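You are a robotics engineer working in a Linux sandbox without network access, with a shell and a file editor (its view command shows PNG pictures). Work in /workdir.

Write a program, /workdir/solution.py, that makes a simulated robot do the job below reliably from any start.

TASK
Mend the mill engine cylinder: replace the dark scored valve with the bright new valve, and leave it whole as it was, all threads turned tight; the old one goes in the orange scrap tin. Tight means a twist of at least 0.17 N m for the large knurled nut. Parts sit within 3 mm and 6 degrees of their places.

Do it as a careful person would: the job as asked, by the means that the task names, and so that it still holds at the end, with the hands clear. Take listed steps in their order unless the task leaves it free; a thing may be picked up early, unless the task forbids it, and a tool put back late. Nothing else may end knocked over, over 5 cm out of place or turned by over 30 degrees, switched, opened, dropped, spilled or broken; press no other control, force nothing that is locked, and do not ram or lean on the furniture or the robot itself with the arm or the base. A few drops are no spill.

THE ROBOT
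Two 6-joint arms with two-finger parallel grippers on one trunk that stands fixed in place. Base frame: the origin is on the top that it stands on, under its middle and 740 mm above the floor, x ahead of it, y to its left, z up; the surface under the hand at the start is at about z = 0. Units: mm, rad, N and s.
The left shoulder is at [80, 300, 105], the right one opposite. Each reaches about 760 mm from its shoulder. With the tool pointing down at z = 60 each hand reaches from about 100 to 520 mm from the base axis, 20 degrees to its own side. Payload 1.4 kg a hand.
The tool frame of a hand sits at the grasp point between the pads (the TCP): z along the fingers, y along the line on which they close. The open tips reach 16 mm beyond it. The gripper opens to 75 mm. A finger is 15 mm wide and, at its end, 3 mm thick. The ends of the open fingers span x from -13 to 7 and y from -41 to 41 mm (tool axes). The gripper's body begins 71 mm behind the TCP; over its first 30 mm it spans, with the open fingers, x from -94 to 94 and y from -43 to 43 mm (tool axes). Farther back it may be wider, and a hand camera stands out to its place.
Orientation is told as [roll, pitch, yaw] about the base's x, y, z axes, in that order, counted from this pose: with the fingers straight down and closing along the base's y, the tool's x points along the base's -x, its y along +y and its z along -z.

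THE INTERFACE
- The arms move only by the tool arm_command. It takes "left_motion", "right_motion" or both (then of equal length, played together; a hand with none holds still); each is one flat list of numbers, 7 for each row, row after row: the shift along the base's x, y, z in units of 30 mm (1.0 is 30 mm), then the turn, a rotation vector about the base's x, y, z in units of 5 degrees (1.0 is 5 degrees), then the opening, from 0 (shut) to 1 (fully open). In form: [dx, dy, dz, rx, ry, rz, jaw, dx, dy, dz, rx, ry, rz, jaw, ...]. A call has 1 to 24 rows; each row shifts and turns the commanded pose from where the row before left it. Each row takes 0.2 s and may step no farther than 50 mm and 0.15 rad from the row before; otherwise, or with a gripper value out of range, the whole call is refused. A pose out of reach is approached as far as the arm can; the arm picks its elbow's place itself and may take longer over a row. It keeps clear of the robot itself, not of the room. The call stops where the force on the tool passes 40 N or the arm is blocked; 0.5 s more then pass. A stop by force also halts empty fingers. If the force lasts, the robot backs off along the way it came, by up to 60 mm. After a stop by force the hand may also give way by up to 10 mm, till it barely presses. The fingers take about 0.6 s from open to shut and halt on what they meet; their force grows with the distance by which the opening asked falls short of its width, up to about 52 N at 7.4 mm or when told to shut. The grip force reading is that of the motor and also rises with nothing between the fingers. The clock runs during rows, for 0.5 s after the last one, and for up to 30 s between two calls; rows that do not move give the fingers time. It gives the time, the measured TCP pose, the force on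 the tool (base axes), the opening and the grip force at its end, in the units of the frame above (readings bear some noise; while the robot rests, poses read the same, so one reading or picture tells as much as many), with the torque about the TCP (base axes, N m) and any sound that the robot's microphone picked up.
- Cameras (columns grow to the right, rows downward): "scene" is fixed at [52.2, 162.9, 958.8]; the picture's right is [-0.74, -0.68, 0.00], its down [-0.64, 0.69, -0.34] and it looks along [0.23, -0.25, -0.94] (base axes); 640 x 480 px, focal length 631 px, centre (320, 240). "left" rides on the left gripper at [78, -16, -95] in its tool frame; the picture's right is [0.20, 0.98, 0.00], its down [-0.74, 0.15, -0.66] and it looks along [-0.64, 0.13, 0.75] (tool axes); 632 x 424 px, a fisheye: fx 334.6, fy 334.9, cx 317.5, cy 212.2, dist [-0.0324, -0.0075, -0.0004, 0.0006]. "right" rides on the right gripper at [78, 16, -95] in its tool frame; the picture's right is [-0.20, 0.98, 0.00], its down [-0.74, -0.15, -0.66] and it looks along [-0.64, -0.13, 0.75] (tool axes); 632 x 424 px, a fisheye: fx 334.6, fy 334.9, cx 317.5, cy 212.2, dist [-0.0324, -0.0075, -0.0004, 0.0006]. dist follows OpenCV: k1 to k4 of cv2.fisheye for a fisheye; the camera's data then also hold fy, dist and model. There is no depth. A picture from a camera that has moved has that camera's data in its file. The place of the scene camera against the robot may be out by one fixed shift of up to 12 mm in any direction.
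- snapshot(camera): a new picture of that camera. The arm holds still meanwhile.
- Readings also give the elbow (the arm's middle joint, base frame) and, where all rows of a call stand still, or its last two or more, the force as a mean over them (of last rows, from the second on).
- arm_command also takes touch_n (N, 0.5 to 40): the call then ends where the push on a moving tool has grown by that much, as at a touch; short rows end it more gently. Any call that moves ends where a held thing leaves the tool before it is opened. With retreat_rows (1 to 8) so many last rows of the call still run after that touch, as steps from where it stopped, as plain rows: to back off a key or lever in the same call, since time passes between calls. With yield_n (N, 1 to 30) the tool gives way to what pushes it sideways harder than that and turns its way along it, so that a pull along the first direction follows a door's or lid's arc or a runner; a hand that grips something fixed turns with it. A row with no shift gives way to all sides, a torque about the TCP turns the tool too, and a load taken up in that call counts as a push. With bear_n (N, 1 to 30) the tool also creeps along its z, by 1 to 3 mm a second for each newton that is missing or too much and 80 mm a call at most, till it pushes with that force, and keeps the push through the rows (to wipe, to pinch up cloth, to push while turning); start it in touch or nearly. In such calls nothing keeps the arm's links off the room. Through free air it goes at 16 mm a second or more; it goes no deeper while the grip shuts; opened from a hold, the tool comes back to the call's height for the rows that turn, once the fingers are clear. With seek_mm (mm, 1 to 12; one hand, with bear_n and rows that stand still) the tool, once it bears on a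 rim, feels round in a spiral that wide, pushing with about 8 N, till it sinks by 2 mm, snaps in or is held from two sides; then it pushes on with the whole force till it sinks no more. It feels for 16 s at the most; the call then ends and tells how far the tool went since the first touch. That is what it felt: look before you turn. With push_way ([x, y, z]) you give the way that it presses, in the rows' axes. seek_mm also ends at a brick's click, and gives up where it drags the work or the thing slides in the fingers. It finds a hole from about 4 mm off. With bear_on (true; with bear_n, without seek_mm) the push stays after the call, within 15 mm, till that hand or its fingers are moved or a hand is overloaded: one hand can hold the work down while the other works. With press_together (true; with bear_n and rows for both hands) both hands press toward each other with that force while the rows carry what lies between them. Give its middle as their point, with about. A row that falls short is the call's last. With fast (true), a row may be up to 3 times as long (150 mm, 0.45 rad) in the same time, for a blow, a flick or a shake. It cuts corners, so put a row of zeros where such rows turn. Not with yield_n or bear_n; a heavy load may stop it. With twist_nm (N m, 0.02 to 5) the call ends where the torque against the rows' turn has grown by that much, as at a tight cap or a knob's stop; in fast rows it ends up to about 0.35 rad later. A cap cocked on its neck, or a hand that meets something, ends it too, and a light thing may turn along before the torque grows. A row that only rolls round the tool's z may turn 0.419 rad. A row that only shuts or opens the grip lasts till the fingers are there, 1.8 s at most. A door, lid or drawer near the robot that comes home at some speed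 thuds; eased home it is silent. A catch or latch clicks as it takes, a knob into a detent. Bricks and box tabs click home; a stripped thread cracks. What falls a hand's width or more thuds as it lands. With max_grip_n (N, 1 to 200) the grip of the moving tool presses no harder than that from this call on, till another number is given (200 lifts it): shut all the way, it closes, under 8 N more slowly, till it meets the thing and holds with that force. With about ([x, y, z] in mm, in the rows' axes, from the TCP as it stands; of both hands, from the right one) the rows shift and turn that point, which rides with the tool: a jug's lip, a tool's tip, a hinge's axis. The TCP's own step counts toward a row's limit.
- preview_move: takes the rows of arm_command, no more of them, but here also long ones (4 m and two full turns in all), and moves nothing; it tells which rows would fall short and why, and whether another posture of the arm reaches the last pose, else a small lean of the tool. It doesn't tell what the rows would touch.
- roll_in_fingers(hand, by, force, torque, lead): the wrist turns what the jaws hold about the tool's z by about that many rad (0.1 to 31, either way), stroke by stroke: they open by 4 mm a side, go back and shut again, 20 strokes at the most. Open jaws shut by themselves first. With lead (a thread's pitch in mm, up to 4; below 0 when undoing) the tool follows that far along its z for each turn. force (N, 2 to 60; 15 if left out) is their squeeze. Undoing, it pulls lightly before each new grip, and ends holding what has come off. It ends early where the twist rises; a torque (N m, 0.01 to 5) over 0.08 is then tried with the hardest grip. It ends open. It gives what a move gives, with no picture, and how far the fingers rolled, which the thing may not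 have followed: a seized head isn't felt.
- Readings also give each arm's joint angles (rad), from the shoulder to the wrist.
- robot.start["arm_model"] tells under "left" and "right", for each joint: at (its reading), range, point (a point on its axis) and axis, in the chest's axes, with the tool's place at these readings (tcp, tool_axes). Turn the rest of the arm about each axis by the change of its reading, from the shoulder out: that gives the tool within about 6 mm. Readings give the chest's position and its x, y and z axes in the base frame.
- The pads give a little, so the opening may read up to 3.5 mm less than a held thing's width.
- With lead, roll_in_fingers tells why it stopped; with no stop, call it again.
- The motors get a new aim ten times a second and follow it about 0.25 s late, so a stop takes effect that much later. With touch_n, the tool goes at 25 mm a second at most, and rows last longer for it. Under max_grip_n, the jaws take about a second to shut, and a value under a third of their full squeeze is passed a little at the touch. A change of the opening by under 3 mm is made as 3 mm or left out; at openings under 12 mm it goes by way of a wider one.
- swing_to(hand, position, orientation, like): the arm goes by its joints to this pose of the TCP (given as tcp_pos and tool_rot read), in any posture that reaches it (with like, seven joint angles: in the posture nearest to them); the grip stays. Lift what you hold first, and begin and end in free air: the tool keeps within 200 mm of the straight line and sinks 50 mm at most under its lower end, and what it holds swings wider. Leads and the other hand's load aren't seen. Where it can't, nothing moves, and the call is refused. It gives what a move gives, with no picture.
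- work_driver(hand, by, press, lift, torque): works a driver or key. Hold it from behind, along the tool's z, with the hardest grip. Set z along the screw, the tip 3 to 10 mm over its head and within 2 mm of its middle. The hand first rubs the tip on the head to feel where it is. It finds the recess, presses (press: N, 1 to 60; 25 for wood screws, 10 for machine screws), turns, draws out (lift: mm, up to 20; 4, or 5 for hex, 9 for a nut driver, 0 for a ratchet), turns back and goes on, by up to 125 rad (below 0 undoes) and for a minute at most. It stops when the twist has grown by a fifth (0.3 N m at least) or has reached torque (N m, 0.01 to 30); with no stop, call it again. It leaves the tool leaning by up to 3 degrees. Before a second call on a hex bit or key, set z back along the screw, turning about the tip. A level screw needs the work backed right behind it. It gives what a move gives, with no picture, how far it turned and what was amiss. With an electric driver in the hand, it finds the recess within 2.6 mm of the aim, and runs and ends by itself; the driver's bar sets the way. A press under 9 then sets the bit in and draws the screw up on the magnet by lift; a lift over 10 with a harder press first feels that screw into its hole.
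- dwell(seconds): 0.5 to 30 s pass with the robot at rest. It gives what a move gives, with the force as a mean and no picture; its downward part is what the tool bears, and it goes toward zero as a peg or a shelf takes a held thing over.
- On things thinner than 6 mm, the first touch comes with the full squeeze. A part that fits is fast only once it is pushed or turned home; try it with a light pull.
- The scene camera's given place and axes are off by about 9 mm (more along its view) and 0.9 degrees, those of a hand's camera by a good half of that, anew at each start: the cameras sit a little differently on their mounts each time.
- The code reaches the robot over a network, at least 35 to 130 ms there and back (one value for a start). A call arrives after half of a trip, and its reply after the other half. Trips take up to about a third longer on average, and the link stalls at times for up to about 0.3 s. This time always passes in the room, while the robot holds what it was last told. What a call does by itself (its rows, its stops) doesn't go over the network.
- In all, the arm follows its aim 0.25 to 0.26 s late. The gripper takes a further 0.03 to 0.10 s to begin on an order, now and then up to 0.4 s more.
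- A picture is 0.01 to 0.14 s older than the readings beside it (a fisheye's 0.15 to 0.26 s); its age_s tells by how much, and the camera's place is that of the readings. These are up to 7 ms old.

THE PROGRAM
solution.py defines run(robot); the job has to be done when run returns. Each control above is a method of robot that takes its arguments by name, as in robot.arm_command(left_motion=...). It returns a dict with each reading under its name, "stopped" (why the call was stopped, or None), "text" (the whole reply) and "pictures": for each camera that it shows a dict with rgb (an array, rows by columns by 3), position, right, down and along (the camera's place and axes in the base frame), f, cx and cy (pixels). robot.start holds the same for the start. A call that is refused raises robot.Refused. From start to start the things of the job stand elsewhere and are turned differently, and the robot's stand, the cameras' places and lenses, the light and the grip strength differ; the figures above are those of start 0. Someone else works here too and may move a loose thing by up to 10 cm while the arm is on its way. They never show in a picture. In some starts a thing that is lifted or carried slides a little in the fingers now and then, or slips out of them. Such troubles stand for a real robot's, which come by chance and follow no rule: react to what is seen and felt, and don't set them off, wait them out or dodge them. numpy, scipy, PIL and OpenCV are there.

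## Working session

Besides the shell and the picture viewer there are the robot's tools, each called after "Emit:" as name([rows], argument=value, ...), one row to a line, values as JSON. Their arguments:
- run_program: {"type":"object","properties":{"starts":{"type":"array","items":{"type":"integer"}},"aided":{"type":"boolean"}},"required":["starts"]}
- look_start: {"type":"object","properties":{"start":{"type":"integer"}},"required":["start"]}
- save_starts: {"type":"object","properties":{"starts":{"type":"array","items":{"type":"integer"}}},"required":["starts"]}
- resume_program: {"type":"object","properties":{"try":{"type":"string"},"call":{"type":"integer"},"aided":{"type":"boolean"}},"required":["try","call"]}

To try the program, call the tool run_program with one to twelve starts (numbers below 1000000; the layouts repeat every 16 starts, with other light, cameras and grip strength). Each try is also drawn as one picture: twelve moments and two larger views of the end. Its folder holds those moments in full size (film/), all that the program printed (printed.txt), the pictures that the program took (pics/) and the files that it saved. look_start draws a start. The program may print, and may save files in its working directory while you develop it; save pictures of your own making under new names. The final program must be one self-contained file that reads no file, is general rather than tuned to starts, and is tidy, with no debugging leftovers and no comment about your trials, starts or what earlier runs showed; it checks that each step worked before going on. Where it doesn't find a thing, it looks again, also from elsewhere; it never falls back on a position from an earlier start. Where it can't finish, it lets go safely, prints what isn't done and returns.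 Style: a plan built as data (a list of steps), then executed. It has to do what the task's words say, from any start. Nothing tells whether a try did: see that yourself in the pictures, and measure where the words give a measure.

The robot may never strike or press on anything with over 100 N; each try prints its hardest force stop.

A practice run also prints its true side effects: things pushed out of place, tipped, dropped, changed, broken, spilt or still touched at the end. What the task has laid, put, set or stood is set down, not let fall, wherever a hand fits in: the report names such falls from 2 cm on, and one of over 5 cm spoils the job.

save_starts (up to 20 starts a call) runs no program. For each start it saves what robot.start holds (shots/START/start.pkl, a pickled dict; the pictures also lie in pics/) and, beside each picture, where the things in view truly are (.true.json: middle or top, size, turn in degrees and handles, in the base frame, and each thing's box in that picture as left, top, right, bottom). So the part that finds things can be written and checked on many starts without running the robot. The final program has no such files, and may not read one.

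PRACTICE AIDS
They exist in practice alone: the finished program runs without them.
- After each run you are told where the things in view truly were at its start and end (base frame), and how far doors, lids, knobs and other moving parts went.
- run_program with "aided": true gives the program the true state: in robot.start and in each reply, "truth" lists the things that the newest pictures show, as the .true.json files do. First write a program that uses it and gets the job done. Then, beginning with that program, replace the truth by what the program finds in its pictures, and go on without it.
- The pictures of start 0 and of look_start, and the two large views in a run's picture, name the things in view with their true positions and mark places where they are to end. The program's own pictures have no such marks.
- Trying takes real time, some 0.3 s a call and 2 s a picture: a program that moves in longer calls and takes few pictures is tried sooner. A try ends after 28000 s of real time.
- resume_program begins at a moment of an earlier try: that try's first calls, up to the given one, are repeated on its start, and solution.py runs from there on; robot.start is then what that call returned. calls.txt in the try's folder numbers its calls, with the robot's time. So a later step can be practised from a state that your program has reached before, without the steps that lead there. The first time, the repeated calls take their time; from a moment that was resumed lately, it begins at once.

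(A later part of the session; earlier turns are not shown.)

```bash
cd /workdir; cat dev/src/90_job.py
```

```text
# ---------------------------------------------------------------- the steps

THREAD_PITCH, THREAD_LENGTH, HALF_STROKE, NUT_OPENING = 1.0, 6.0, 1.9, 42.0
STROKE_CLIMB = THREAD_PITCH * HALF_STROKE / np.pi
RUN_DOWN_GRIP, TIGHT, FIRM = 25.0, 0.37, 0.55
SEARCH = ((0, 0), (0, 0), (1.2, 0), (-1.2, 0), (0, 1.2), (0, -1.2), (2.2, 0), (-2.2, 0), (0, 0), (0, 2.2), (0, -2.2))


def find_cylinder(bench, _):
    """Finds the cylinder, and learns how the nearer arm truly stands to it."""
    for camera in ("scene", "left", "right"):
        frame, score = spot_cylinder(View(bench.robot.snapshot(camera=camera)["pictures"][camera]))
        if score > 0.5:
            break
    else:
        for arm in bench.arms:
            arm.follow([arm.joints + (0.35 * np.sign(arm.axes[0, 2] * -arm.pivots[0, 1]), -0.2, 0, 0, 0, 0)])
        raise Trouble("no camera shows the cylinder")
    bench.assume_cylinder(frame)
    arm = bench.main = min(bench.arms, key=lambda arm: length(arm.base))
    if not arm.calibrated:
        calibrate(bench, arm)
    views = look_round(bench, arm, 50, (0,)) + look_round(bench, arm, 0, (1.4, -1.4))
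    if np.median([view.agree for view in views]) < 0.5:
        raise Trouble("the cylinder is not where it seemed to be")


def survey(bench, _):
    """Notes roughly where the tin and the new valve are, to keep clear of them."""
    views = [bench.overview(), bench.look(bench.main)]
    engage(bench, bench.main)
    views.append(bench.overview())
    for part in (bench.parts["tin"], bench.parts["new valve"]):
        found = [spot for view in views for spot in spots(bench, view, part) if spot[0] > 0.4]
        if found:
            part.frame = pose(max(found, key=lambda spot: spot[0] - length(spot[1]) / 900)[1])


def arc(arm, centre, yaws, heights):
    """The joint path that turns the hand about an upright through centre."""
    count = int(abs(yaws[1] - yaws[0]) / 0.39) + 1
    stops = zip(np.linspace(*yaws, count + 1)[1:], np.linspace(*heights, count + 1)[1:])
    return [arm.joints_for(arm.lifted(hand_pose((*centre[:2], z), yaw), 0)) for yaw, z in stops]


def stroke_ends(arm, nut):
    """The lowest and highest yaw of the hand at a nut."""
    middle = arm.bearing(nut.seat[:3, 3]) + arm.offsets[5] * arm.axes[5, 2]
    return middle - HALF_STROKE, middle + HALF_STROKE


def straddle(bench, arm, nut, height, yaw):
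    """Brings the open fingers round a nut on its stud."""
    goal = hand_pose((*nut.seat[:2, 3], height), yaw)
    arm.set_jaw(NUT_OPENING)
    if length(step_between(arm.tool, goal)[:3]) > 10:
        travel(bench, arm, arm.lifted(goal, 155 - height))
        bench.look(arm)
        arm.slide(goal, 8)
    else:
        arm.follow(arc(arm, goal[:3, 3], (arm.heading(arm.tool), yaw), (height, height)), fast=True)
    line_up(bench, arm, lambda: goal, 1.0)


def rises_when_pulled(arm, gripped_at):
    """Pulls lightly on a nut. Tells whether it comes up over the height at which it was gripped."""
    aim = arm.aim.copy()
    arm.play([arm.joints_for(arm.lifted(arm.tool_at(aim), 9), aim)])
    if arm.tool[2, 3] - gripped_at > 2.1:
        return True
    arm.play([aim])
    return False


def unscrew(bench, nut):
    """Undoes a nut stroke by stroke, till it follows a light pull."""
    arm, centre = bench.main, nut.seat[:3, 3]
    low, high = stroke_ends(arm, nut)
    for _ in range(20):
        height = nut.frame[2, 3] + nut.grip_depth - 0.5
        straddle(bench, arm, nut, height, low)
        close_on(arm, nut, 2 * nut.radius)
        gripped_at = arm.tool[2, 3]
        arm.follow(arc(arm, centre, (low, high), (height, height + STROKE_CLIMB)), fast=True)
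        nut.frame = shifted(nut.seat, UP * min(nut.frame[2, 3] + STROKE_CLIMB - centre[2], THREAD_LENGTH))
        if nut.frame[2, 3] > centre[2] + THREAD_LENGTH - 1 and rises_when_pulled(arm, gripped_at):
            arm.held, arm.grip, nut.fitted = nut, pose((0, 0, nut.grip_depth - 1), DOWN), False
            arm.slide(arm.lifted(hand_pose((*centre[:2], 155), high), 0), 5)
            bench.look(arm)
            return
    raise Trouble(f"the {nut.name} does not come off")


def seat_tool(arm, part, grip, height):
    """The handiest pose of the hand at which a part in this grip is over its seat, at a height."""
    frame = pose((*part.seat[:2, 3], height))
    if part.turns > 2:
        return frame @ flat(0, 0, 0, stroke_ends(arm, part)[1] - 0.1 - yaw_of(grip[:3, :3].T @ DOWN)) @ inverse(grip)
    tools = [copy @ inverse(grip) for copy in part.copies(frame)]
    return min(tools, key=lambda tool: abs(arm.heading(tool) - arm.bearing(tool[:3, 3])))


def fits_seat(arm, part, grip):
    """Whether a grip can take a part to its seat."""
    squarely = part.turns > 2 or abs(grip[1, 1]) > 0.99
    upright = slant_of(grip) < (6 if part.turns > 2 else 16)
    return squarely and upright and all(arm.reaches(seat_tool(arm, part, grip, height), 0.0)
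                                        for height in (part.seat[2, 3], part.mouth + 2))


def take_off(bench, part):
    """Takes a part off the cylinder and sets it aside."""
    arm = bench.main
    if not part.sure:
        locate(bench, part)
    engage(bench, arm)
    if part.fitted and part.turns > 2:
        unscrew(bench, part)
    elif part.frame[2, 3] > PORT_FACE:
        fetch(bench, arm, part, lambda grip: not part.fitted or fits_seat(arm, part, grip))
    if arm.held:
        set_aside(bench, arm)
        watch(bench, arm, part, 4.0)


def in_tin(bench, part):
    tin = bench.parts["tin"]
    inner = place(inverse(tin.frame), part.frame[:3, 3])
    return tin.sure and part.sure and not part.fitted and np.all(np.abs(inner) < (46, 31, 11))


def tin_plan(bench, arm, part, grip):
    """A point of the tin's floor (in the tin's frame) and axes of the hand with which it can set a part there."""
    tin, room = bench.parts["tin"], Room(bench, arm, part)
    for inner in ((0, 0, -7), (18, 0, -7), (-18, 0, -7)):
        spot = place(tin.frame, inner)
        for turned in (0, -30, 30, -60, 60, -90, 90):
            tool = arm.leaning(hand_pose(spot + UP * (part.half[2] + grip[2, 3] + 8), arm.bearing(spot) + turned * DEG))
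            if tool is not None and slant_of(tool) < 30:
                if room.opening(shifted(resting_tool(arm, part, grip, spot, tool[:3, :3]), UP), width_of(part, grip)):
                    return inner, tool[:3, :3]
    return None


def scrap(bench, part):
    """Takes a part out of the cylinder and lays it in the tin."""
    tin, arm = bench.parts["tin"], bench.main
    if not tin.sure:
        locate(bench, tin)
    if part.fitted:
        fetch(bench, arm, part, lambda grip: fits_seat(arm, part, grip))
    elif not part.sure:
        locate(bench, part)
    if arm.held or not in_tin(bench, part):
        upright = pose((0, 0, part.grip_depth), DOWN)
        arm = next((arm for arm in sorted(bench.arms, key=lambda arm: arm is not bench.main)
                    if tin_plan(bench, arm, part, upright)), None)
        if arm is None:
            raise Trouble("neither hand reaches the tin")
        fetch(bench, arm, part, lambda grip: tin_plan(bench, arm, part, grip) is not None)
        engage(bench, arm)
        inner, axes = tin_plan(bench, arm, part, arm.grip) or tin_plan(bench, arm, part, upright)
        put_down(bench, arm, lambda: place(tin.frame, inner), axes, tin)
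        watch(bench, arm, part, 4.0, 3.0)
        if not in_tin(bench, part):
            raise Trouble(f"the {part.name} is not in the tin")


def ease_in(bench, arm, part, rest_height):
    """Lowers the held part into or onto its guide, feeling for the way in. Tells whether it rests at rest_height."""
    def goal(height, aside=(0, 0)):
        return arm.lifted(shifted(seat_tool(arm, part, arm.grip, height), (*aside, 0)), 0)

    def height():
        return (arm.tool @ arm.grip)[2, 3]

    entry = max(part.mouth - 6, rest_height)
    entered = (part.mouth + entry) / 2
    for aside in SEARCH:
        arm.slide(goal(part.mouth + 4.5, aside), 4)
        line_up(bench, arm, lambda: goal(part.mouth + 2, aside), 0.5)
        touch_down(arm, goal(entry, aside), 2)
        bench.look(arm, trust_grip=True)
        if height() < entered:
            break
        entered = max(entered, min(height() - 3.2, part.mouth - 1))
    else:
        return False
    while height() > rest_height + 8:
        before = height()
        arm.slide(goal(max(before - 12, rest_height + 4)), 3)
        if before - height() < 1.5:
            break
    if abs(touch_down(arm, goal(rest_height), 6)) > 3:
        bench.look(arm)
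    return abs(height() - rest_height) < 4


def insert(bench, part, rest_height):
    """Fetches a part and lets go of it in or on its guide."""
    arm = bench.main
    fetch(bench, arm, part, lambda grip: fits_seat(arm, part, grip))
    engage(bench, arm)
    travel(bench, arm, arm.lifted(seat_tool(arm, part, arm.grip, max(part.mouth + 14, STUD_TOP + 18)), 0))
    bench.look(arm)
    if not fits_seat(arm, part, arm.grip):
        raise Trouble(f"the {part.name} has slid in the fingers")
    if not ease_in(bench, arm, part, rest_height):
        draw_off(arm, part)
        start_afresh(bench, arm, "does not go in")
    let_go(arm, 17)


def start_afresh(bench, arm, mishap):
    """Sets the held part down, so that the next try begins with a new look and a new grip."""
    part = arm.held
    set_aside(bench, arm)
    part.sure = False
    raise Trouble(f"the {part.name} {mishap}")


def seating_error(bench, arm, part):
    """Looks from two sides at a part that was just put in. Gives its error as a share of what is allowed."""
    views = [bench.look(arm)]
    travel(bench, arm, arm.leaning(hand_pose(UP * 150, arm.heading(arm.tool) + np.pi / 2)))
    views.append(bench.look(arm))
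    seat = nearest_copy(part, part.seat, part.frame)
    part.frame, fit = fit_part(bench, views, part, seat, 1.5, 2.5, 0.3)
    if fit.agree < 0.34:
        part.sure = False
        raise Trouble(f"the {part.name} is not where it should be")
    miss = step_between(seat, part.frame)
    return max(length(miss[:2]) / 3, miss[2] / 2, length(miss[3:]) / (6 * DEG))


def put_back(bench, part):
    """Puts a part in its place on the cylinder."""
    arm = bench.main
    if not part.sure:
        locate(bench, part)
    if not part.fitted:
        insert(bench, part, part.seat[2, 3])
        arm.slide(arm.lifted(arm.tool, 25), 6)
        if seating_error(bench, arm, part) > 0.85:
            raise Trouble(f"the {part.name} does not sit right")
    part.fitted, part.frame = True, part.seat


def twist_up(arm, nut, height, twist, by):
    """Turns the gripped nut on in small steps, by an angle at the most. Tells whether the twist read rose to twist."""
    twists = [0.0, 0.0]
    for yaws in itertools.pairwise(arm.heading(arm.tool) - np.arange(0, by, 0.03)):
        arm.follow(arc(arm, nut.seat[:3, 3], yaws, (height, height)))
        twists.append(arm.torque[2])
        if np.median(twists[-3:]) >= twist:
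            return True
    return False


def pull_tight(bench, arm, nut, height):
    """Turns a nut on slowly with the hardest grip. Tells whether it came tight.

    Friction makes the twist read too high, so past TIGHT the hand turns some way farther, unless it reads FIRM.
    """
    straddle(bench, arm, nut, height, np.mean(stroke_ends(arm, nut)) + 0.9)
    close_on(arm, nut, 2 * nut.radius)
    tight = twist_up(arm, nut, height, TIGHT, 1.75)
    if tight:
        twist_up(arm, nut, height, FIRM, 0.7)
    arm.set_jaw(NUT_OPENING, relax=True)
    return tight


def run_down(bench, arm, nut):
    """Turns a nut on stroke by stroke with a light grip, then tight. Tells whether it came tight."""
    centre, (low, high) = nut.seat[:3, 3], stroke_ends(arm, nut)
    height = centre[2] + nut.grip_depth + 1
    for _ in range(20):
        straddle(bench, arm, nut, height, high)
        close_on(arm, nut, 2 * nut.radius, RUN_DOWN_GRIP)
        press = 2.0 if nut.frame[2, 3] > centre[2] + THREAD_LENGTH - 1.5 else 0.6
        path = arc(arm, centre, (high, low), (height - press + 0.6, height - press))
        free = arm.follow(path, fast=True, twist_nm=0.14)
        nut.frame = shifted(nut.seat, UP * max(nut.frame[2, 3] - centre[2] - STROKE_CLIMB, 0))
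        if (not free or arm.torque[2] > 0.2) and pull_tight(bench, arm, nut, height):
            return True
    arm.set_jaw(NUT_OPENING, relax=True)
    return False


def screw_on(bench, nut):
    """Sets a nut on its stud, runs it down and turns it tight."""
    arm, centre = bench.main, nut.seat[:3, 3]
    if not nut.sure:
        locate(bench, nut)
    if not nut.fitted:
        insert(bench, nut, centre[2] + THREAD_LENGTH)
        nut.fitted, nut.frame = True, shifted(nut.seat, UP * THREAD_LENGTH)
    tight = run_down(bench, arm, nut)
    nut.frame = shifted(nut.seat, (nut.frame[:3, 3] - centre) / 2)
    arm.slide(arm.lifted(arm.tool, 22), 6)
    over = watch(bench, arm, nut, 2.5)[2, 3] - centre[2]
    if over > 2 or not tight:
        nut.frame = shifted(nut.seat, UP * over)
        unscrew(bench, nut)
        start_afresh(bench, arm, "does not come down tight")
    nut.frame = nut.seat


def check_scrap(bench, part):
    """Makes sure that a part still lies in the tin."""
    if not any(arm.held for arm in bench.arms):
        locate(bench, bench.parts["tin"])
    scrap(bench, part)


def stand_clear(bench, _):
    back_off(bench)
    for arm in bench.arms:
        if arm.held:
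            set_aside(bench, arm)
        retire(bench, arm)


# ---------------------------------------------------------------- the plan

PLAN = [
    (find_cylinder, None, "find the cylinder"),
    (survey, None, "look over the bench"),
    (take_off, "rear nut", "take off the rear nut"),
    (take_off, "front nut", "take off the front nut"),
    (take_off, "plate", "take off the plate"),
    (take_off, "chest", "take off the chest"),
    (scrap, "old valve", "lay the old valve in the tin"),
    (put_back, "new valve", "seat the new valve"),
    (put_back, "chest", "put the chest back"),
    (put_back, "plate", "put the plate back"),
    (screw_on, "rear nut", "screw the rear nut on tight"),
    (screw_on, "front nut", "screw the front nut on tight"),
    (check_scrap, "old valve", "see that the old valve is in the tin"),
    (stand_clear, None, "take the hands clear"),
]


def back_off(bench):
    """Frees the hands from whatever they were at."""
    for arm in bench.arms:
        if not arm.held and arm.gap < 60:
            let_go(arm, 18)
        if bench.main and Room(bench, arm).hand_room(arm.tool) < 12:
            rise(arm, 30, 5)


def carry_out(bench, step, part_name, tries=8):
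    """Runs a step, and again after any kind of mishap. Tells whether it worked."""
    for attempt in range(tries):
        try:
            if attempt:
                back_off(bench)
            step(bench, bench.parts.get(part_name))
            return True
        except Exception as trouble:
            print(f"{step.__name__}: {trouble}")
    return False


def run(robot):
    bench = Bench(robot)
    for index, (step, part_name, _) in enumerate(PLAN):
        if not carry_out(bench, step, part_name):
            if bench.main:
                carry_out(bench, stand_clear, None, 3)
            print("Not done: " + "; ".join(words for _, _, words in PLAN[index:-1]))
            return
    print("The cylinder is mended.")
```

```bash
cd /workdir; cat dev/src/80_moves.py; cat dev/src/60_things.py
```

```text
# ---------------------------------------------------------------- moving clear of things

HOVER = 45.0
CYLINDER_BOXES = (((-48, -28, 24), (48, 28, PORT_FACE)), ((48, -9, 46), (57, 9, 65)), ((57, -4, 52), (78, 4, 60)),
                  SEAT_RIM, ((-32, -3, PORT_FACE), (-26, 3, STUD_TOP)), ((26, -3, PORT_FACE), (32, 3, STUD_TOP)))


def finger_points(gap):
    rims = np.array([[(6.2, 0, 15.5), (6.2, 3, 15.5), (-6.6, 0, 15.5), (-6.6, 3, 15.5)],
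                     [(6.2, 1, -11), (6.2, 7.5, -11), (-30, 1, -11), (-30, 7.5, -11)],
                     [(6.2, 2, -55), (6.2, 24, -50), (-70, 3, -55), (-70, 24, -55)]])
    rims = np.concatenate([rims, [[0.7 * rim[1] + 0.3 * rim[3], 0.35 * rim[1] + 0.65 * rim[3]] for rim in rims]], 1)
    points = np.vstack([np.linspace(rims[0], rims[1], 4), np.linspace(rims[1], rims[2], 5)[1:]]).reshape(-1, 3)
    return np.vstack([(points + (0, gap / 2, 0)) * (1, side, 1) for side in (-1, 1)])


def body_balls(arm, tool):
    """The middles and radii of balls that fill the gripper's body with its corners, the camera and the wrist."""
    balls = np.vstack([[(x, y, -64, 4) for x in (-91, -72) for y in (-54, -36, 36, 54)], arm.balls])
    middles, radii = place(tool, balls[:, :3]), balls[:, 3]
    sideways = unit(np.cross(UP, middles[-1] - arm.base))
    outward = unit(np.cross(tool[:3, 2], sideways))
    motors = middles[-1] + [55 * outward, 75 * np.cross(outward, sideways)]
    return np.vstack([middles, motors]), np.r_[radii, 50, 55]


class Room:
    """The boxes that a hand has to keep clear of."""

    def __init__(self, bench, arm, without=None):
        self.arm, origin = arm, np.eye(4)
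        self.boxes = [(origin, (-900, -900, -50), (900, 900, 0)), (origin, *BOARD), (origin, *BASE_PLATE)]
        self.boxes += [(origin, *box) for box in CYLINDER_BOXES]
        self.boxes.append((pose((0, 205, 0), turn((-25 * DEG, 0, 0))), (-360, 0, -20), (300, 150, 300)))
        self.boxes += [(arm.root, (-50, -50, 0), (50, 50, 90)), (arm.root, (-150, -30, 0), (20, 30, 900))]
        self.boxes += [(pose(arm.base), (-45, -45, 0), (45, 45, 130))]
        self.boxes += [(pose(other.base), (-80, -80, 0), (80, 80, 500)) for other in bench.arms if other is not arm]
        self.boxes += [(pose(spot), (-20, -20, 0), (20, 20, 25)) for spot in bench.clutter]
        for part in bench.parts.values():
            if part.frame is not None and part is not arm.held and part is not without:
                if part.sure:
                    self.boxes += [(part.frame, *box) for box in part.boxes]
                elif part.frame[2, 3] < 50:
                    reach = np.array([part.radius, part.radius, part.half[2] + 4])
                    self.boxes.append((pose(part.frame[:3, 3]), -reach, reach))

    def stacked(self):
        frames, lows, highs = map(np.array, zip(*self.boxes))
        return frames[:, :3, :3], frames[:, None, :3, 3], lows[:, None], highs[:, None]

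    def distance(self, points):
        axes, origins, lows, highs = self.stacked
        local = (points - origins) @ axes
        beyond = np.maximum(lows - local, local - highs)
        return (np.linalg.norm(np.maximum(beyond, 0), axis=-1) + np.minimum(beyond.max(axis=-1), 0)).min(axis=0)

    def finger_room(self, tool, gap):
        return float(self.distance(place(tool, finger_points(gap))).min())

    def body_room(self, tool):
        middles, radii = body_balls(self.arm, tool)
        return float((self.distance(middles) - radii).min())

    def hand_room(self, tool):
        """The room round the hand as it is now, with what it holds."""
        room = min(self.finger_room(tool, self.arm.gap), self.body_room(tool))
        if self.arm.held:
            room = min(room, self.distance(place(tool @ self.arm.grip, CORNERS * self.arm.held.half)).min())
        return room

    def opening(self, tool, width):
        """The widest useful opening with which the hand can come down to a pose and grip there, or None."""
        if self.body_room(tool) < 5 or self.finger_room(tool, width) < 1.5 or not self.arm.reaches(tool, 0.015):
            return None
        stops = [self.arm.backed(tool, height) for height in (0, 15, 30, HOVER)]
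        if not all(self.arm.reaches(stop, 0.015) and self.body_room(stop) > 5 for stop in stops):
            return None
        for gap in (width + 18, width + 9):
            if all(self.finger_room(stop, gap) > 1.5 for stop in stops):
                return gap
        return None


def count_alike(tool, others):
    """How many of these poses are about the same as this one."""
    steps = [step_between(tool, other) for other in others]
    return sum(length(step[:3]) < 12 and length(step[3:]) < 18 * DEG for step in steps)


def joint_line(first, last, pace=0.09):
    count = int(np.abs((last - first) / pace).max() + 1)
    return list(np.linspace(first, last, count + 1)[1:])


def tucked(arm, bearing):
    """A pose of the hand high over everything, near the arm's own foot."""
    return hand_pose(arm.base + (210 * np.cos(bearing), 210 * np.sin(bearing), 250), bearing, -27 * DEG)


def routes(arm, goal):
    """Ways to a pose, the quickest first, as lists of joint angles: up, perhaps by way of high poses, and down."""
    def column(end, joints):
        stops = (arm.leaning(shifted(end, UP * height)) for height in range(20, 200 - int(end[2, 3]), 20))
        return [joints] + [arm.joints_for(stop) for stop in itertools.takewhile(lambda stop: stop is not None, stops)]

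    def duration(route):
        return np.linalg.norm(np.diff(route, axis=0) * (1, 1, 1, 0.5, 0.5, 0.3), axis=1).sum()

    ups, downs = column(arm.tool, arm.joints), column(goal, arm.joints_for(goal))
    upright = [arm.leaning(hand_pose((*end[:2, 3], 165), arm.heading(end))) for end in (arm.tool, goal)]
    upright = [arm.joints_for(stop) for stop in upright if stop is not None]
    high = [np.r_[arm.joints_for(tucked(arm, arm.bearing(end[:3, 3])))[:5], stops[-1][5]]
            for end, stops in ((arm.tool, ups), (goal, downs))]
    byways = ([], upright[:1], upright[1:], upright, high[:1], high[1:], high)
    return sorted((ups[:i + 1] + byway + downs[j::-1] for byway in byways
                   for i in range(len(ups)) for j in range(len(downs))), key=duration)


def travel(bench, arm, goal):
    """Takes the hand to a pose, clear of whatever is in the way."""
    arm.joints_for(goal)
    room = Room(bench, arm)
    room.boxes += [(other.tool, (-100, -65, -230), (100, 65, 16)) for other in bench.arms if other is not arm]
    ends = [(end, room.hand_room(end)) for end in (arm.tool, goal)]

    def spare_at(tool):
        steps = [(step_between(tool, end), there) for end, there in ends]
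        needed = min(there - 2 + 0.25 * length(step[:2]) + 10 * length(step[3:]) for step, there in steps)
        return room.hand_room(tool) - min(18.0, needed)

    @functools.cache
    def spare_on(first, last):
        return min(min(spare_at(arm.tool_at(joints)), arm.own_room(joints) - 55)
                   for joints in joint_line(np.array(first), np.array(last)))

    spare, best = -10.0, None
    for route in routes(arm, goal):
        legs = list(itertools.pairwise(map(tuple, route)))
        if spare < 0 and all(spare_on(*leg) > spare + 0.5 for leg in legs):
            spare, best = min(spare_on(*leg) for leg in legs), route
    pace = np.array([0.05] * 5 + [0.1]) if arm.held else 0.09
    if best is None or not arm.follow([joints for leg in itertools.pairwise(best)
                                       for joints in joint_line(*leg, pace)] + best[-1:]):
        arm.barred.append(goal)
        raise Trouble(f"the {arm.side} hand has no free way")


def calibrate(bench, arm):
    """Finds how the hand's camera sits, from pictures of the fingers."""
    for distance, height in ((170, 100), (230, 130), (200, 80)):
        spot = hand_pose(arm.pivots[0] * (1, 1, 0) + (distance, 0, height), 0, 25 * DEG)
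        travel(bench, arm, arm.root @ spot)
        shots = []
        for gap in (75, 22, 45):
            arm.set_jaw(gap)
            shots.append((arm.snap(), arm.gap))
        mount, agree = calibrate_mount(shots, arm.mount)
        if agree > 0.55:
            arm.mount, arm.calibrated = mount, True
            return
    raise Trouble(f"the {arm.side} camera does not show the fingers")


def retire(bench, arm):
    """Takes a hand up and out of the way."""
    rest = arm.root @ hand_pose(arm.pivots[0] * (1, 1, 0) + (200, 0, 370), 0, -62 * DEG)
    if length(step_between(arm.tool, rest)[:3]) > 30:
        travel(bench, arm, rest)


def engage(bench, arm):
    """Makes an arm the working one."""
    for other in bench.arms:
        if other is not arm:
            retire(bench, other)
    if not arm.calibrated:
        calibrate(bench, arm)
    if not arm.oriented:
        look_round(bench, arm, 70, (0, -0.7, 0.7))
    if not arm.oriented:
        raise Trouble(f"the {arm.side} camera does not show the cylinder")


def look_round(bench, arm, towards_base, turns):
    """Pictures from high over the cylinder, or some way towards the arm's base, with the hand turned about."""
    above, views = unit(arm.base) * min(towards_base, length(arm.base) - 185), []
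    for yaw in arm.bearing(above) + np.array(turns):
        tool = arm.leaning(hand_pose((*above[:2], 165), yaw))
        if tool is not None:
            travel(bench, arm, tool)
            views.append(bench.look(arm))
    return views


# ---------------------------------------------------------------- the things of the job
# Places are told in the cylinder's frame: its origin is on the table under the valve, x points to the piston rod.

BOARD_TOP, PORT_FACE, STUD_TOP, STUD_X = 12.0, 82.0, 123.0, 29.0
BOARD = ((-270, -70, 0), (270, 180, BOARD_TOP))
BASE_PLATE = ((-77.8, -51.8, BOARD_TOP), (77.8, 51.8, 26.3))
SEAT_RIM = ((-15, -14, PORT_FACE), (15, 14, 86.6))
TIN_INSIDE = (48, 33)
TIN_FLOOR_AND_WALLS = [((-55, -40, -11), (55, 40, -7)), ((-55, -40, -11), (-49, 40, 11)),
                       ((49, -40, -11), (55, 40, 11)), ((-55, -40, -11), (55, -34, 11)), ((-55, 34, -11), (55, 40, 11))]


def is_mat(view):
    return (view.red < -0.07) & (view.yellow > 0.01)


def is_wood(view):
    return (np.abs(view.red - 0.15) < 0.09) & (np.abs(view.yellow - 0.25) < 0.11)


def is_blue(view):
    return view.red + view.yellow < -0.33


def is_brass(view):
    return (view.yellow > 0.37) & (view.red < 0.22 + 0.25 * view.yellow)


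def is_bronze(view):
    return (view.yellow > 0.12) & (np.abs(view.red - 0.25) < 0.15) & (view.grey < 4.75)


def is_steel(view):
    return (np.hypot(view.red - 0.025, view.yellow - 0.04) < 0.125) & ~is_mat(view)


def is_orange(view):
    return (view.red > 0.42) & (view.yellow > 0.22)


def cylinder_shape():
    shape = Shape().box(*BASE_PLATE).join(Shape(6).box(*BOARD)).oblong(39, 25, PORT_FACE)
    shape.solid(list(itertools.product((-39, 39), (-25, 25), (26, PORT_FACE))))
    shape.solid(list(itertools.product(*zip(*SEAT_RIM))))
    shape.rod((46.8, 0, 55.6), 8.7, 9.5, 0, ends=(1,)).rod((56.3, 0, 55.6), 3, 20, 0, ends=())
    for side in (-1, 1):
        shape.rod((46.8 * side, 0, 55.6), 25.7, -6.1 * side, 0)
        shape.rod((STUD_X * side, 0, PORT_FACE), 2.7, STUD_TOP - PORT_FACE, ends=())
    return shape


def slab_shape(half_height, chamfer=0.0, window=None):
    shape, corners = Shape(), []
    for side in (-1, 1):
        for inset, z in ((chamfer, half_height), (0, half_height - chamfer)):
            corners += itertools.product((inset - 39, 39 - inset), (inset - 25, 25 - inset), (z * side,))
        shape.oblong(39, 25, (half_height - chamfer) * side)
        for x in (-STUD_X, STUD_X):
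            shape.join(Shape(2).circle(np.array((x, 0, half_height * side)), 3.6))
        if window:
            shape.oblong(*window, half_height * side)
    return shape.solid(corners)


def nut_shape():
    shape = Shape(2).rod((0, 0, -4.8), 12.28, 11.3).rod((0, 0, -6.5), 8.6, 1.7, ends=(0,))
    return shape.circle(np.array((0, 0, 6.5)), 3.2).circle(np.array((0, 0, -6.5)), 3.2)


def valve_shape():
    shape, half = Shape(2), [(11.8, -8.3), (11.8, 3.2), (8, 3.2), (8, 8.3), (2.6, 8.3), (2.6, 3.2)]
    profile = half + [(-x, z) for x, z in half[::-1]]
    for y in (-10.7, 10.7):
        shape.outline([(x, y, z) for x, z in profile])
    for x, z in profile:
        shape.line((x, -10.7, z), (x, 10.7, z))
    for across, top in (((-11.8, 11.8), 3.2), ((2.6, 8), 8.3), ((-8, -2.6), 8.3)):
        shape.solid(list(itertools.product(across, (-10.7, 10.7), (-8.3, top))))
    return shape


def tin_shape():
    shape = Shape(4).solid(list(itertools.product((-55, 55), (-40, 40), (-11, 11))))
    for side in (-1, 1):
        shape.line((-44, 40 * side, 11), (44, 40 * side, 11)).line((55 * side, -29, 11), (55 * side, 29, 11))
        shape.line((-44, 40 * side, -11), (44, 40 * side, -11)).line((55 * side, -29, -11), (55 * side, 29, -11))
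    return shape


class Part:
    """A loose thing. Its frame sits at its middle; seat is that frame when the part is in its place.

    It looks the same after each of turns equal turns about its z. ups are the axes that may point up as it lies.
    grip_depth is how far beyond the TCP its middle is held, and mouth the height at which it meets its guide.
    crisp is the share of its edges that pictures can be relied on to show.
    """

    def __init__(self, name, shape, half, colour, ups, seat=None, grip_depth=12.5, mouth=None, turns=2, crisp=0.52):
        self.name, self.shape, self.half, self.colour, self.crisp = name, shape, np.array(half, float), colour, crisp
        self.ups, self.turns, self.grip_depth, self.mouth = np.array(ups, float), turns, grip_depth, mouth
        self.seat = self.frame = None if seat is None else pose(seat)
        self.fitted = self.sure = seat is not None
        self.radius = length(self.half[:2]) if turns == 2 else half[0]
        self.boxes, self.missed = [(-self.half, self.half)], []

    def copies(self, frame):
        return [frame @ flat(0, 0, 0, 2 * np.pi * k / self.turns) for k in range(self.turns)]

    def extent(self, direction):
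        """How far the part reaches from its middle along a direction in its own frame."""
        if self.turns == 2:
            return float(np.abs(direction) @ self.half)
        return float(length(direction[:2]) * self.radius + abs(direction[2]) * self.half[2])


def make_parts():
    x, y, z = np.eye(3)
    parts = [Part(f"{end} nut", nut_shape(), (12.3, 12.3, 6.5), is_brass, (z, -z, x), (stud, 0, 118.5), 12.0, 129.5,
                  turns=12, crisp=0.65) for end, stud in (("rear", -STUD_X), ("front", STUD_X))]
    parts += [Part("plate", slab_shape(5, 0.5), (39, 25, 5), is_steel, (z,), (0, 0, 107), 14.5, 128.0),
              Part("chest", slab_shape(10, window=(17.8, 16.2)), (39, 25, 10), is_blue, (z, y, x), (0, 0, 92), 9.5,
                   133.0, crisp=0.72),
              Part("tin", tin_shape(), (55, 40, 11), is_orange, (z,))]
    parts += [Part(name, valve_shape(), (12, 11, 8.5), colour, (z, -z, x, y), (0, 0, 90.5), 14.5, 95.0)
              for name, colour in (("old valve", is_bronze), ("new valve", is_brass))]
    parts = {part.name: part for part in parts}
    parts["new valve"].frame, parts["new valve"].fitted, parts["new valve"].sure = None, False, False
    parts["tin"].boxes = TIN_FLOOR_AND_WALLS
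    return parts
```

```bash
cd /workdir; cat dev/src/50_arm.py; cat dev/src/70_bench.py
```

```text
# ---------------------------------------------------------------- arms


class Trouble(Exception):
    """A step did not work out."""


def hand_pose(position, yaw, pitch=0.0):
    """The fingers down at position and turned by yaw; pitch lifts the camera's side."""
    return pose(position, turn((0, 0, yaw)) @ turn((0, pitch, 0)) @ DOWN)


class Arm:
    """One arm. Its poses are in the cylinder's frame: the motors' readings, corrected by what pictures have shown."""

    JOINTS = [0, 1, 3, 4, 5, 6]
    FRICTION = np.array([4.5, 10, 8.5, 7, 5.5, 7.5]) * 1e-3
    STRAIGHTEST_ELBOW, LEAST_OWN_ROOM = 0.62, 70.0

    def __init__(self, robot, side):
        self.robot, self.side = robot, side
        model, chest = robot.start["arm_model"][side], np.array(robot.start["chest position"]).round()
        self.home = np.array(model["at"])[self.JOINTS]
        self.limits = np.array(model["range"])[self.JOINTS]
        self.pivots = np.array(model["point"])[self.JOINTS] + chest
        self.axes = unit(np.array(model["axis"])[self.JOINTS])
        self.home_pose = pose(model["tcp"] + chest, Rotation.from_matrix(np.transpose(model["tool_axes"])).as_matrix())
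        self.root, self.offsets, self.sag, self.jaw = np.eye(4), np.zeros(6), np.zeros(6), 1.0
        self.held, self.grip, self.calibrated, self.oriented, self.barred = None, None, False, False, []
        self.take(robot.start, lost_aim=True)
        self.mount = inverse(self.forward(self.joints)) @ View(robot.start["pictures"][side]).frame
        self.balls = np.array([(x, y, -78, 17) for x in (-78, -55, -32, -9) for y in (-45, -15, 15, 45)]
                              + [(*(self.mount[:3, 3] + (6, 0, -6)), 22), (40, 0, -108, 14), (-44, 0, -120, 40),
                                 (-44, 0, -160, 45)])

    def chain(self, joints):
        """The tool's pose, a point of each joint's axis and these axes, in the robot's own frame."""
        frame, pivots, axes = np.eye(4), [], []
        for pivot, axis, angle in zip(self.pivots, self.axes, joints - self.home):
            pivots.append(place(frame, pivot))
            axes.append(frame[:3, :3] @ axis)
            link = turn(axis * angle)
            frame = frame @ pose(pivot - link @ pivot, link)
        return frame @ self.home_pose, np.array(pivots), np.array(axes)

    def forward(self, joints):
        return self.chain(joints)[0]

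    def with_jacobian(self, joints):
        frame, pivots, axes = self.chain(joints)
        return frame, np.vstack([np.cross(axes, frame[:3, 3] - pivots).T, axes.T])

    def own_room(self, joints):
        """How far the hand's body is from the middle line of the upper arm."""
        frame, (_, shoulder, elbow, *_), _ = self.chain(joints)
        balls, line = place(frame, self.balls[:, :3]) - shoulder, elbow - shoulder
        beside = balls - np.outer(np.clip(balls @ line / (line @ line), 0, 1), line)
        return (np.linalg.norm(beside, axis=1) - self.balls[:, 3]).min()

    def backward(self, goal, seed=None):
        """The joint angles for a pose in the robot's own frame, or None."""
        if seed is None:
            seed = self.home.copy()
            bearing = np.arctan2(*(goal[:2, 3] - self.pivots[0, :2])[::-1])
            seed[0] = bearing * np.sign(self.axes[0, 2])
            seed[5] = wrapped(np.arctan2(-goal[0, 1], goal[1, 1]) - bearing) * np.sign(self.axes[5, 2])
        joints, scale = np.array(seed, float), np.array([1, 1, 1, 200, 200, 200])
        for _ in range(20):
            frame, jacobian = self.with_jacobian(joints)
            miss, jacobian = step_between(frame, goal) * scale, jacobian * scale[:, None]
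            if length(miss) < 0.005:
                return joints
            change = np.linalg.solve(jacobian.T @ jacobian + 4 * np.eye(6), jacobian.T @ miss)
            joints += change * min(1, 0.4 / np.abs(change).max())
        return None

    def tool_at(self, joints):
        return self.root @ self.forward(joints + self.offsets)

    @property
    def tool(self):
        return self.tool_at(self.joints)

    @property
    def base(self):
        return place(self.root, self.pivots[0] * (1, 1, 0))

    def bearing(self, position):
        return np.arctan2(position[1] - self.base[1], position[0] - self.base[0])

    def solve(self, goal, seed=None):
        """The joint readings at a pose, and how near the nearest of them comes to its end (below 0: past it)."""
        joints = self.backward(inverse(self.root) @ goal, seed)
        if joints is None:
            return None, -1.0
        joints = joints - self.offsets
        return joints, min(*(joints - self.limits[:, 0]), *(self.limits[:, 1] - joints),
                           joints[2] - self.STRAIGHTEST_ELBOW,
                           max(-0.05, (self.own_room(joints) - self.LEAST_OWN_ROOM) / 100))

    def reaches(self, goal, slack=0.03):
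        return self.solve(goal)[1] > slack

    def leaning(self, goal, slack=0.04):
        """The pose itself or, where that is too high or too far, with the fingers leaning outward; else None."""
        bearing, lean = self.bearing(goal[:3, 3]), 0.0
        while lean < 42 * DEG:
            leant = nudged(goal, np.array([0, 0, 0, np.sin(bearing), -np.cos(bearing), 0]) * lean)
            lack = slack - self.solve(leant)[1]
            if lack < 0:
                return leant
            lean += np.clip(0.7 * lack, 0.005, 0.15)
        return None

    def joints_for(self, goal, seed=None):
        joints, slack = (None, -1.0) if goal is None else self.solve(goal, seed)
        if slack < -0.08:
            raise Trouble(f"the {self.side} hand cannot reach its goal")
        return joints

    def heading(self, tool):
        """The yaw of a hand's pose, counted within half a turn of the arm's bearing."""
        bearing = self.bearing(tool[:3, 3])
        return bearing + wrapped(yaw_of(tool[:3, :3] @ DOWN) - bearing)

    def lifted(self, goal, height):
        """A pose raised by height, with the fingers leaning outward where that helps to reach it."""
        raised = shifted(goal, UP * height)
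        leant = self.leaning(raised, 0.015)
        return raised if leant is None else leant

    def backed(self, goal, height):
        """The hand drawn up from a pose so that its fingers keep their distance from what lies between them."""
        return self.lifted(shifted(goal, -goal[:3, 1] * goal[2, 1] * min(height, 24)), height)

    def take(self, reply, lost_aim=False):
        """Takes in the readings of a reply."""
        def reading(name):
            return np.array(reply[f"{self.side}_{name}"], float)
        read = pose(reading("tcp_pos"), Rotation.from_euler("xyz", reading("tool_rot")).as_matrix() @ DOWN)
        rounded = reading("joint angles")[self.JOINTS]
        joints = self.backward(read, rounded)
        self.joints = rounded if joints is None else joints
        self.gap, self.torque = float(reading("finger_gap")), reading("torque")
        if lost_aim:
            self.aim = self.joints.copy()

    def play(self, path, **options):
        """Sends the aim along a list of joint angles. Tells whether the call ran to its end."""
        largest = np.array([45, 0.14]) * (3 if options.get("fast") else 1)
        aims, rows = [self.aim], []
        for joints in path:
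            start, joints = aims[-1], np.clip(joints, self.limits[:, 0] + 0.004, self.limits[:, 1] - 0.004)
            size = np.linalg.norm(step_between(self.forward(start), self.forward(joints)).reshape(2, 3), axis=1)
            count = int((size / largest).max()) + 1
            for k in range(1, count + 1):
                aims.append(start + (joints - start) * k / count)
                step = step_between(self.forward(aims[-2]), self.forward(aims[-1]))
                rows.append([*(step[:3] / 30), *(step[3:] / (5 * DEG)), self.jaw])
        for first in range(0, len(rows), 24):
            motion = np.ravel(rows[first:first + 24]).tolist()
            reply = self.robot.arm_command(**{f"{self.side}_motion": motion}, **options)
            self.aim = aims[min(first + 24, len(rows))]
            cut_short = bool(reply["stopped"]) or "out of reach" in reply["text"]
            self.take(reply, lost_aim=cut_short)
            if self.held and self.gap < self.held.extent(self.grip[1, :3]) * 2 - 6:
                part, self.held = self.held, None
                part.frame, part.sure = self.tool @ self.grip, False
                raise Trouble(f"the {part.name} slipped out of the fingers")
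            if cut_short:
                return False
        return True

    def follow(self, path, **options):
        """Moves along a list of joint angles, leading each joint by its friction and the sag that it has shown."""
        aims, start, lead = [], self.joints, self.aim - self.joints - self.sag
        for before, joints in itertools.pairwise([start, *path]):
            change = joints - before
            lead = np.where(np.abs(change) > 1.5e-3, self.FRICTION * np.sign(change), lead)
            lead = np.clip(lead, -self.FRICTION, self.FRICTION)
            aims.append(joints + lead + self.sag)
        if not self.play(aims, **options):
            return False
        moved = np.abs(self.joints - start) > 0.025
        self.learn_sag(0.2 * moved * np.clip(path[-1] - self.joints, -0.015, 0.015))
        return True

    def slide(self, goal, pace=12.0):
        """A straight move, at pace mm a row."""
        self.joints_for(goal, self.joints)
        start, path = self.tool, [self.joints]
        step = step_between(start, goal)
        count = int(max(1, np.ceil(length(step[:3]) / pace), np.ceil(length(step[3:]) / 0.1)))
        for k in range(1, count + 1):
            path.append(self.joints_for(nudged(start, step * k / count), path[-1]))
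        if not self.follow(path[1:]):
            raise Trouble(f"the {self.side} hand was stopped on its way")

    def settle(self, goal, within, tries=10):
        """Works the joints up to a pose close by, against their friction and the load. Each try allows a bit more."""
        wanted = self.joints_for(goal, self.joints)
        for allowed in within * (1 + 0.2 * np.arange(tries)):
            miss, error = step_between(self.tool, goal), wanted - self.joints
            if length(miss[:3]) < allowed and length(miss[3:]) < allowed * DEG:
                break
            way, before, neutral = np.sign(error), self.joints, self.joints + self.sag
            aim = way * np.maximum(way * (self.aim + 0.8 * error), way * (neutral + error) + 0.6 * self.FRICTION)
            change = np.where(np.abs(error) > 1e-3, np.clip(aim - self.aim, -0.03, 0.03), 0)
            self.play([np.clip(self.aim + change, neutral - 0.04, neutral + 0.04)])
            gave = way * (self.joints - before) > 2.5e-3
            self.learn_sag(0.5 * gave * (self.aim - self.joints - self.sag - way * self.FRICTION))

    def learn_sag(self, change):
        self.sag = np.clip(self.sag + np.clip(change, -0.008, 0.008), -0.03, 0.03)

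    def set_jaw(self, gap, relax=False, **options):
        """Opens or shuts the fingers; with relax, the arm stops pushing on what it touches."""
        self.jaw = float(np.clip(gap / 75, 0, 1))
        self.play([self.joints + self.sag if relax else self.aim], **options)

    def snap(self):
        """A picture of the hand's camera, taken at rest."""
        view = View(self.robot.snapshot(camera=self.side)["pictures"][self.side])
        view.frame = self.tool @ self.mount
        view.covers = [(gripper_shape(self.gap), inverse(self.mount), 1.5)]
        return view


# ---------------------------------------------------------------- keeping track


def spot_cylinder(view):
    """The likeliest frame of the cylinder, by the colours of the board and the mat round it, and how well it fits."""
    cell = 6.0
    x, y = np.meshgrid(np.arange(-250, 900, cell), np.arange(-750, 750, cell), indexing="ij")

    def from_above(image, z):
        points = np.stack([x, y, np.full_like(x, z)], axis=-1)
        pixels = view.project(points)
        ahead = (points - view.frame[:3, 3]) @ view.frame[:3, 2] > 0
        return view.sample(image.astype(np.float32), pixels) * (view.inside(pixels) & ahead)

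    wood, mat = from_above(is_wood(view), BOARD_TOP), from_above(is_mat(view), BOARD_TOP)
    blue = from_above(is_blue(view) - 0.5 * (is_wood(view) | is_mat(view)), 70)
    around = np.stack(np.meshgrid(*[np.arange(-60, 61) * cell] * 2, [0], indexing="ij"), axis=-1)[:, :, 0]
    best = (-np.inf, None)
    for yaw in np.arange(0, 360, 3) * DEG:
        u, v = np.moveaxis(around @ turn((0, 0, yaw)), -1, 0)[:2]
        beyond = np.maximum(np.abs(u) - 270, np.abs(v - 55) - 125)
        base = (np.abs(u) < 78) & (np.abs(v) < 52)
        board, rim, body = (beyond < 0) & ~base, (beyond > 0) & (beyond < 40), (np.abs(u) < 45) & (np.abs(v) < 35)
        layers = ((wood, 1.0 * board - rim - 2.0 * base), (mat, 1.0 * rim - board - base), (blue, 8.0 * body))
        score = sum(cv2.filter2D(image, -1, weights.astype(np.float32), borderType=cv2.BORDER_CONSTANT)
                    for image, weights in layers) / board.sum()
        at = np.unravel_index(score.argmax(), score.shape)
        if score[at] > best[0]:
            best = (float(score[at]), flat(x[at], y[at], 0, yaw))
    return best[1], best[0]


class Bench:
    """The arms and the things, as far as the pictures have shown them.

    A Kalman filter holds the steady error of each joint's reading and where the cylinder stands.
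    """

    STEADY_ERROR = np.array([25, 20, 20, 40, 30, 40]) * 1e-3
    PASSING_ERROR = np.array([3, 2.5, 2.5, 2.5, 2.5, 2.5]) * 1e-3

    def __init__(self, robot):
        self.robot, self.parts = robot, make_parts()
        self.arms = [Arm(robot, "left"), Arm(robot, "right")]
        self.cylinder, self.clutter = cylinder_shape(), []
        self.state, self.doubt, self.main = np.zeros(15), None, None

    def assume_cylinder(self, frame):
        self.state = np.r_[np.zeros(12), frame[:2, 3], yaw_of(frame)]
        self.doubt = np.diag(np.r_[self.STEADY_ERROR, self.STEADY_ERROR, 18, 18, 2.5 * DEG] ** 2)
        for arm in self.arms:
            arm.oriented = False
        self.spread_state()

    def spread_state(self):
        for k, arm in enumerate(self.arms):
            arm.root = inverse(flat(self.state[12], self.state[13], 0, self.state[14]))
            arm.offsets = self.state[6 * k:6 * k + 6].copy()

    def landmarks(self):
        shape = Shape().join(self.cylinder)
        for part in self.parts.values():
            if part.fitted:
                shape.join(part.shape, part.frame)
        return shape

    def loose(self, but=None):
        """The parts that have been seen lying about."""
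        return [part for part in self.parts.values() if part.frame is not None and not part.fitted and part is not but
                and all(part is not arm.held for arm in self.arms)]

    def covers(self, view, part, skin):
        """What is known to stand in front of a part in a picture."""
        back, skipped = inverse(view.frame), [part, self.parts["tin"]] + [arm.held for arm in self.arms]
        others = [other for other in self.parts.values() if other.sure and other not in skipped]
        return [(self.cylinder, back, skin)] + [(other.shape, back @ other.frame, skin) for other in others]

    def overview(self):
        """A picture of the fixed camera, with its place set right by the board and the cylinder."""
        view = View(self.robot.snapshot(camera="scene")["pictures"]["scene"])
        told = self.arms[0].root @ view.frame
        fit = fit_edges([(view, functools.partial(view.edges, self.landmarks()))],
                        lambda values: [inverse(nudged(told, values))], [10] * 3 + [0.8 * DEG] * 3)
        view.frame = nudged(told, fit.values) if fit.agree > 0.25 else told
        return view

    def look(self, arm, trust_grip=False):
        """Takes a picture, and learns from it how a held part sits and where the hand truly is."""
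        view = arm.snap()
        if arm.held:
            if not trust_grip:
                self.see_held(arm, view)
            view.covers.append((arm.held.shape, inverse(arm.mount) @ arm.grip, 1.5))
        view.agree = self.see_landmarks(arm, view)
        return view

    def see_held(self, arm, view):
        """Finds how the held part sits. That it has slid is believed only if that fits clearly better.

        A picture tells little about how far away a small part is, so that is left as it was unless it has slid far.
        """
        ray = unit((arm.grip[:3, 3] - arm.mount[:3, 3]) * (1, 0, 1))
        ways, depth = np.array([np.cross((0, 1, 0), ray), (0, 1, 0), ray]), 2.5 if arm.held.radius > 30 else 0.1

        def grip_of(values):
            return nudged(arm.grip, np.r_[values[:3] @ ways, values[3:]])

        sights = [(view, functools.partial(view.edges, arm.held.shape))]
        fits = [fit_edges(sights, lambda values: [inverse(arm.mount) @ grip_of(values)],
                          [shift, 0.3 * shift, deep, tilt * DEG / 4, tilt * DEG, tilt * DEG / 4])
                for shift, deep, tilt in ((1, 0.4 * depth, 0.2), (2.5, depth, 3), (6, 6, 10))]
        fit = fits[np.argmax(np.array([fit.agree for fit in fits]) - (0, 0.07, 0.2))]
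        if fit.agree > 0.35:
            arm.grip = grip_of(fit.values)

    def see_landmarks(self, arm, view):
        """Corrects the hand's pose by the cylinder and the board. An arm's first picture gets a wide search."""
        own = slice(6 * self.arms.index(arm), 6 * self.arms.index(arm) + 6)
        sights, root = [(view, functools.partial(view.edges, self.landmarks()))], np.linalg.cholesky(self.doubt)

        def frames_of(values):
            state = self.state + root @ values[:15]
            tool = arm.forward(arm.joints + state[own] + values[15:])
            return [inverse(tool @ arm.mount) @ flat(state[12], state[13], 0, state[14])]

        tries, good, least = (6, 0.45, 0.35) if arm.oriented else (80, 0.57, 0.52)
        chance, best = np.random.default_rng(0), None
        for k in range(tries):
            spread = np.r_[np.ones(15), self.PASSING_ERROR * (3 if k else 1)]
            start = spread * chance.normal(size=21) * (k > 1)
            fit = fit_edges(sights, frames_of, spread, start=best.values + 0.6 * start if k % 3 == 2 else start)
            if best is None or fit.agree > best.agree + 0.04:
                best, best_spread = fit, spread
            if best.agree > good:
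                break
        if best.agree < least or best.count < 20:
            return 0.0
        doubt = np.linalg.inv(0.3 * best.information + np.diag(best_spread ** -2.0))[:15, :15]
        self.state, self.doubt = self.state + root @ best.values[:15], root @ doubt @ root.T
        self.spread_state()
        arm.offsets += best.values[15:]
        arm.oriented, view.frame = True, arm.tool @ arm.mount
        return best.agree
```

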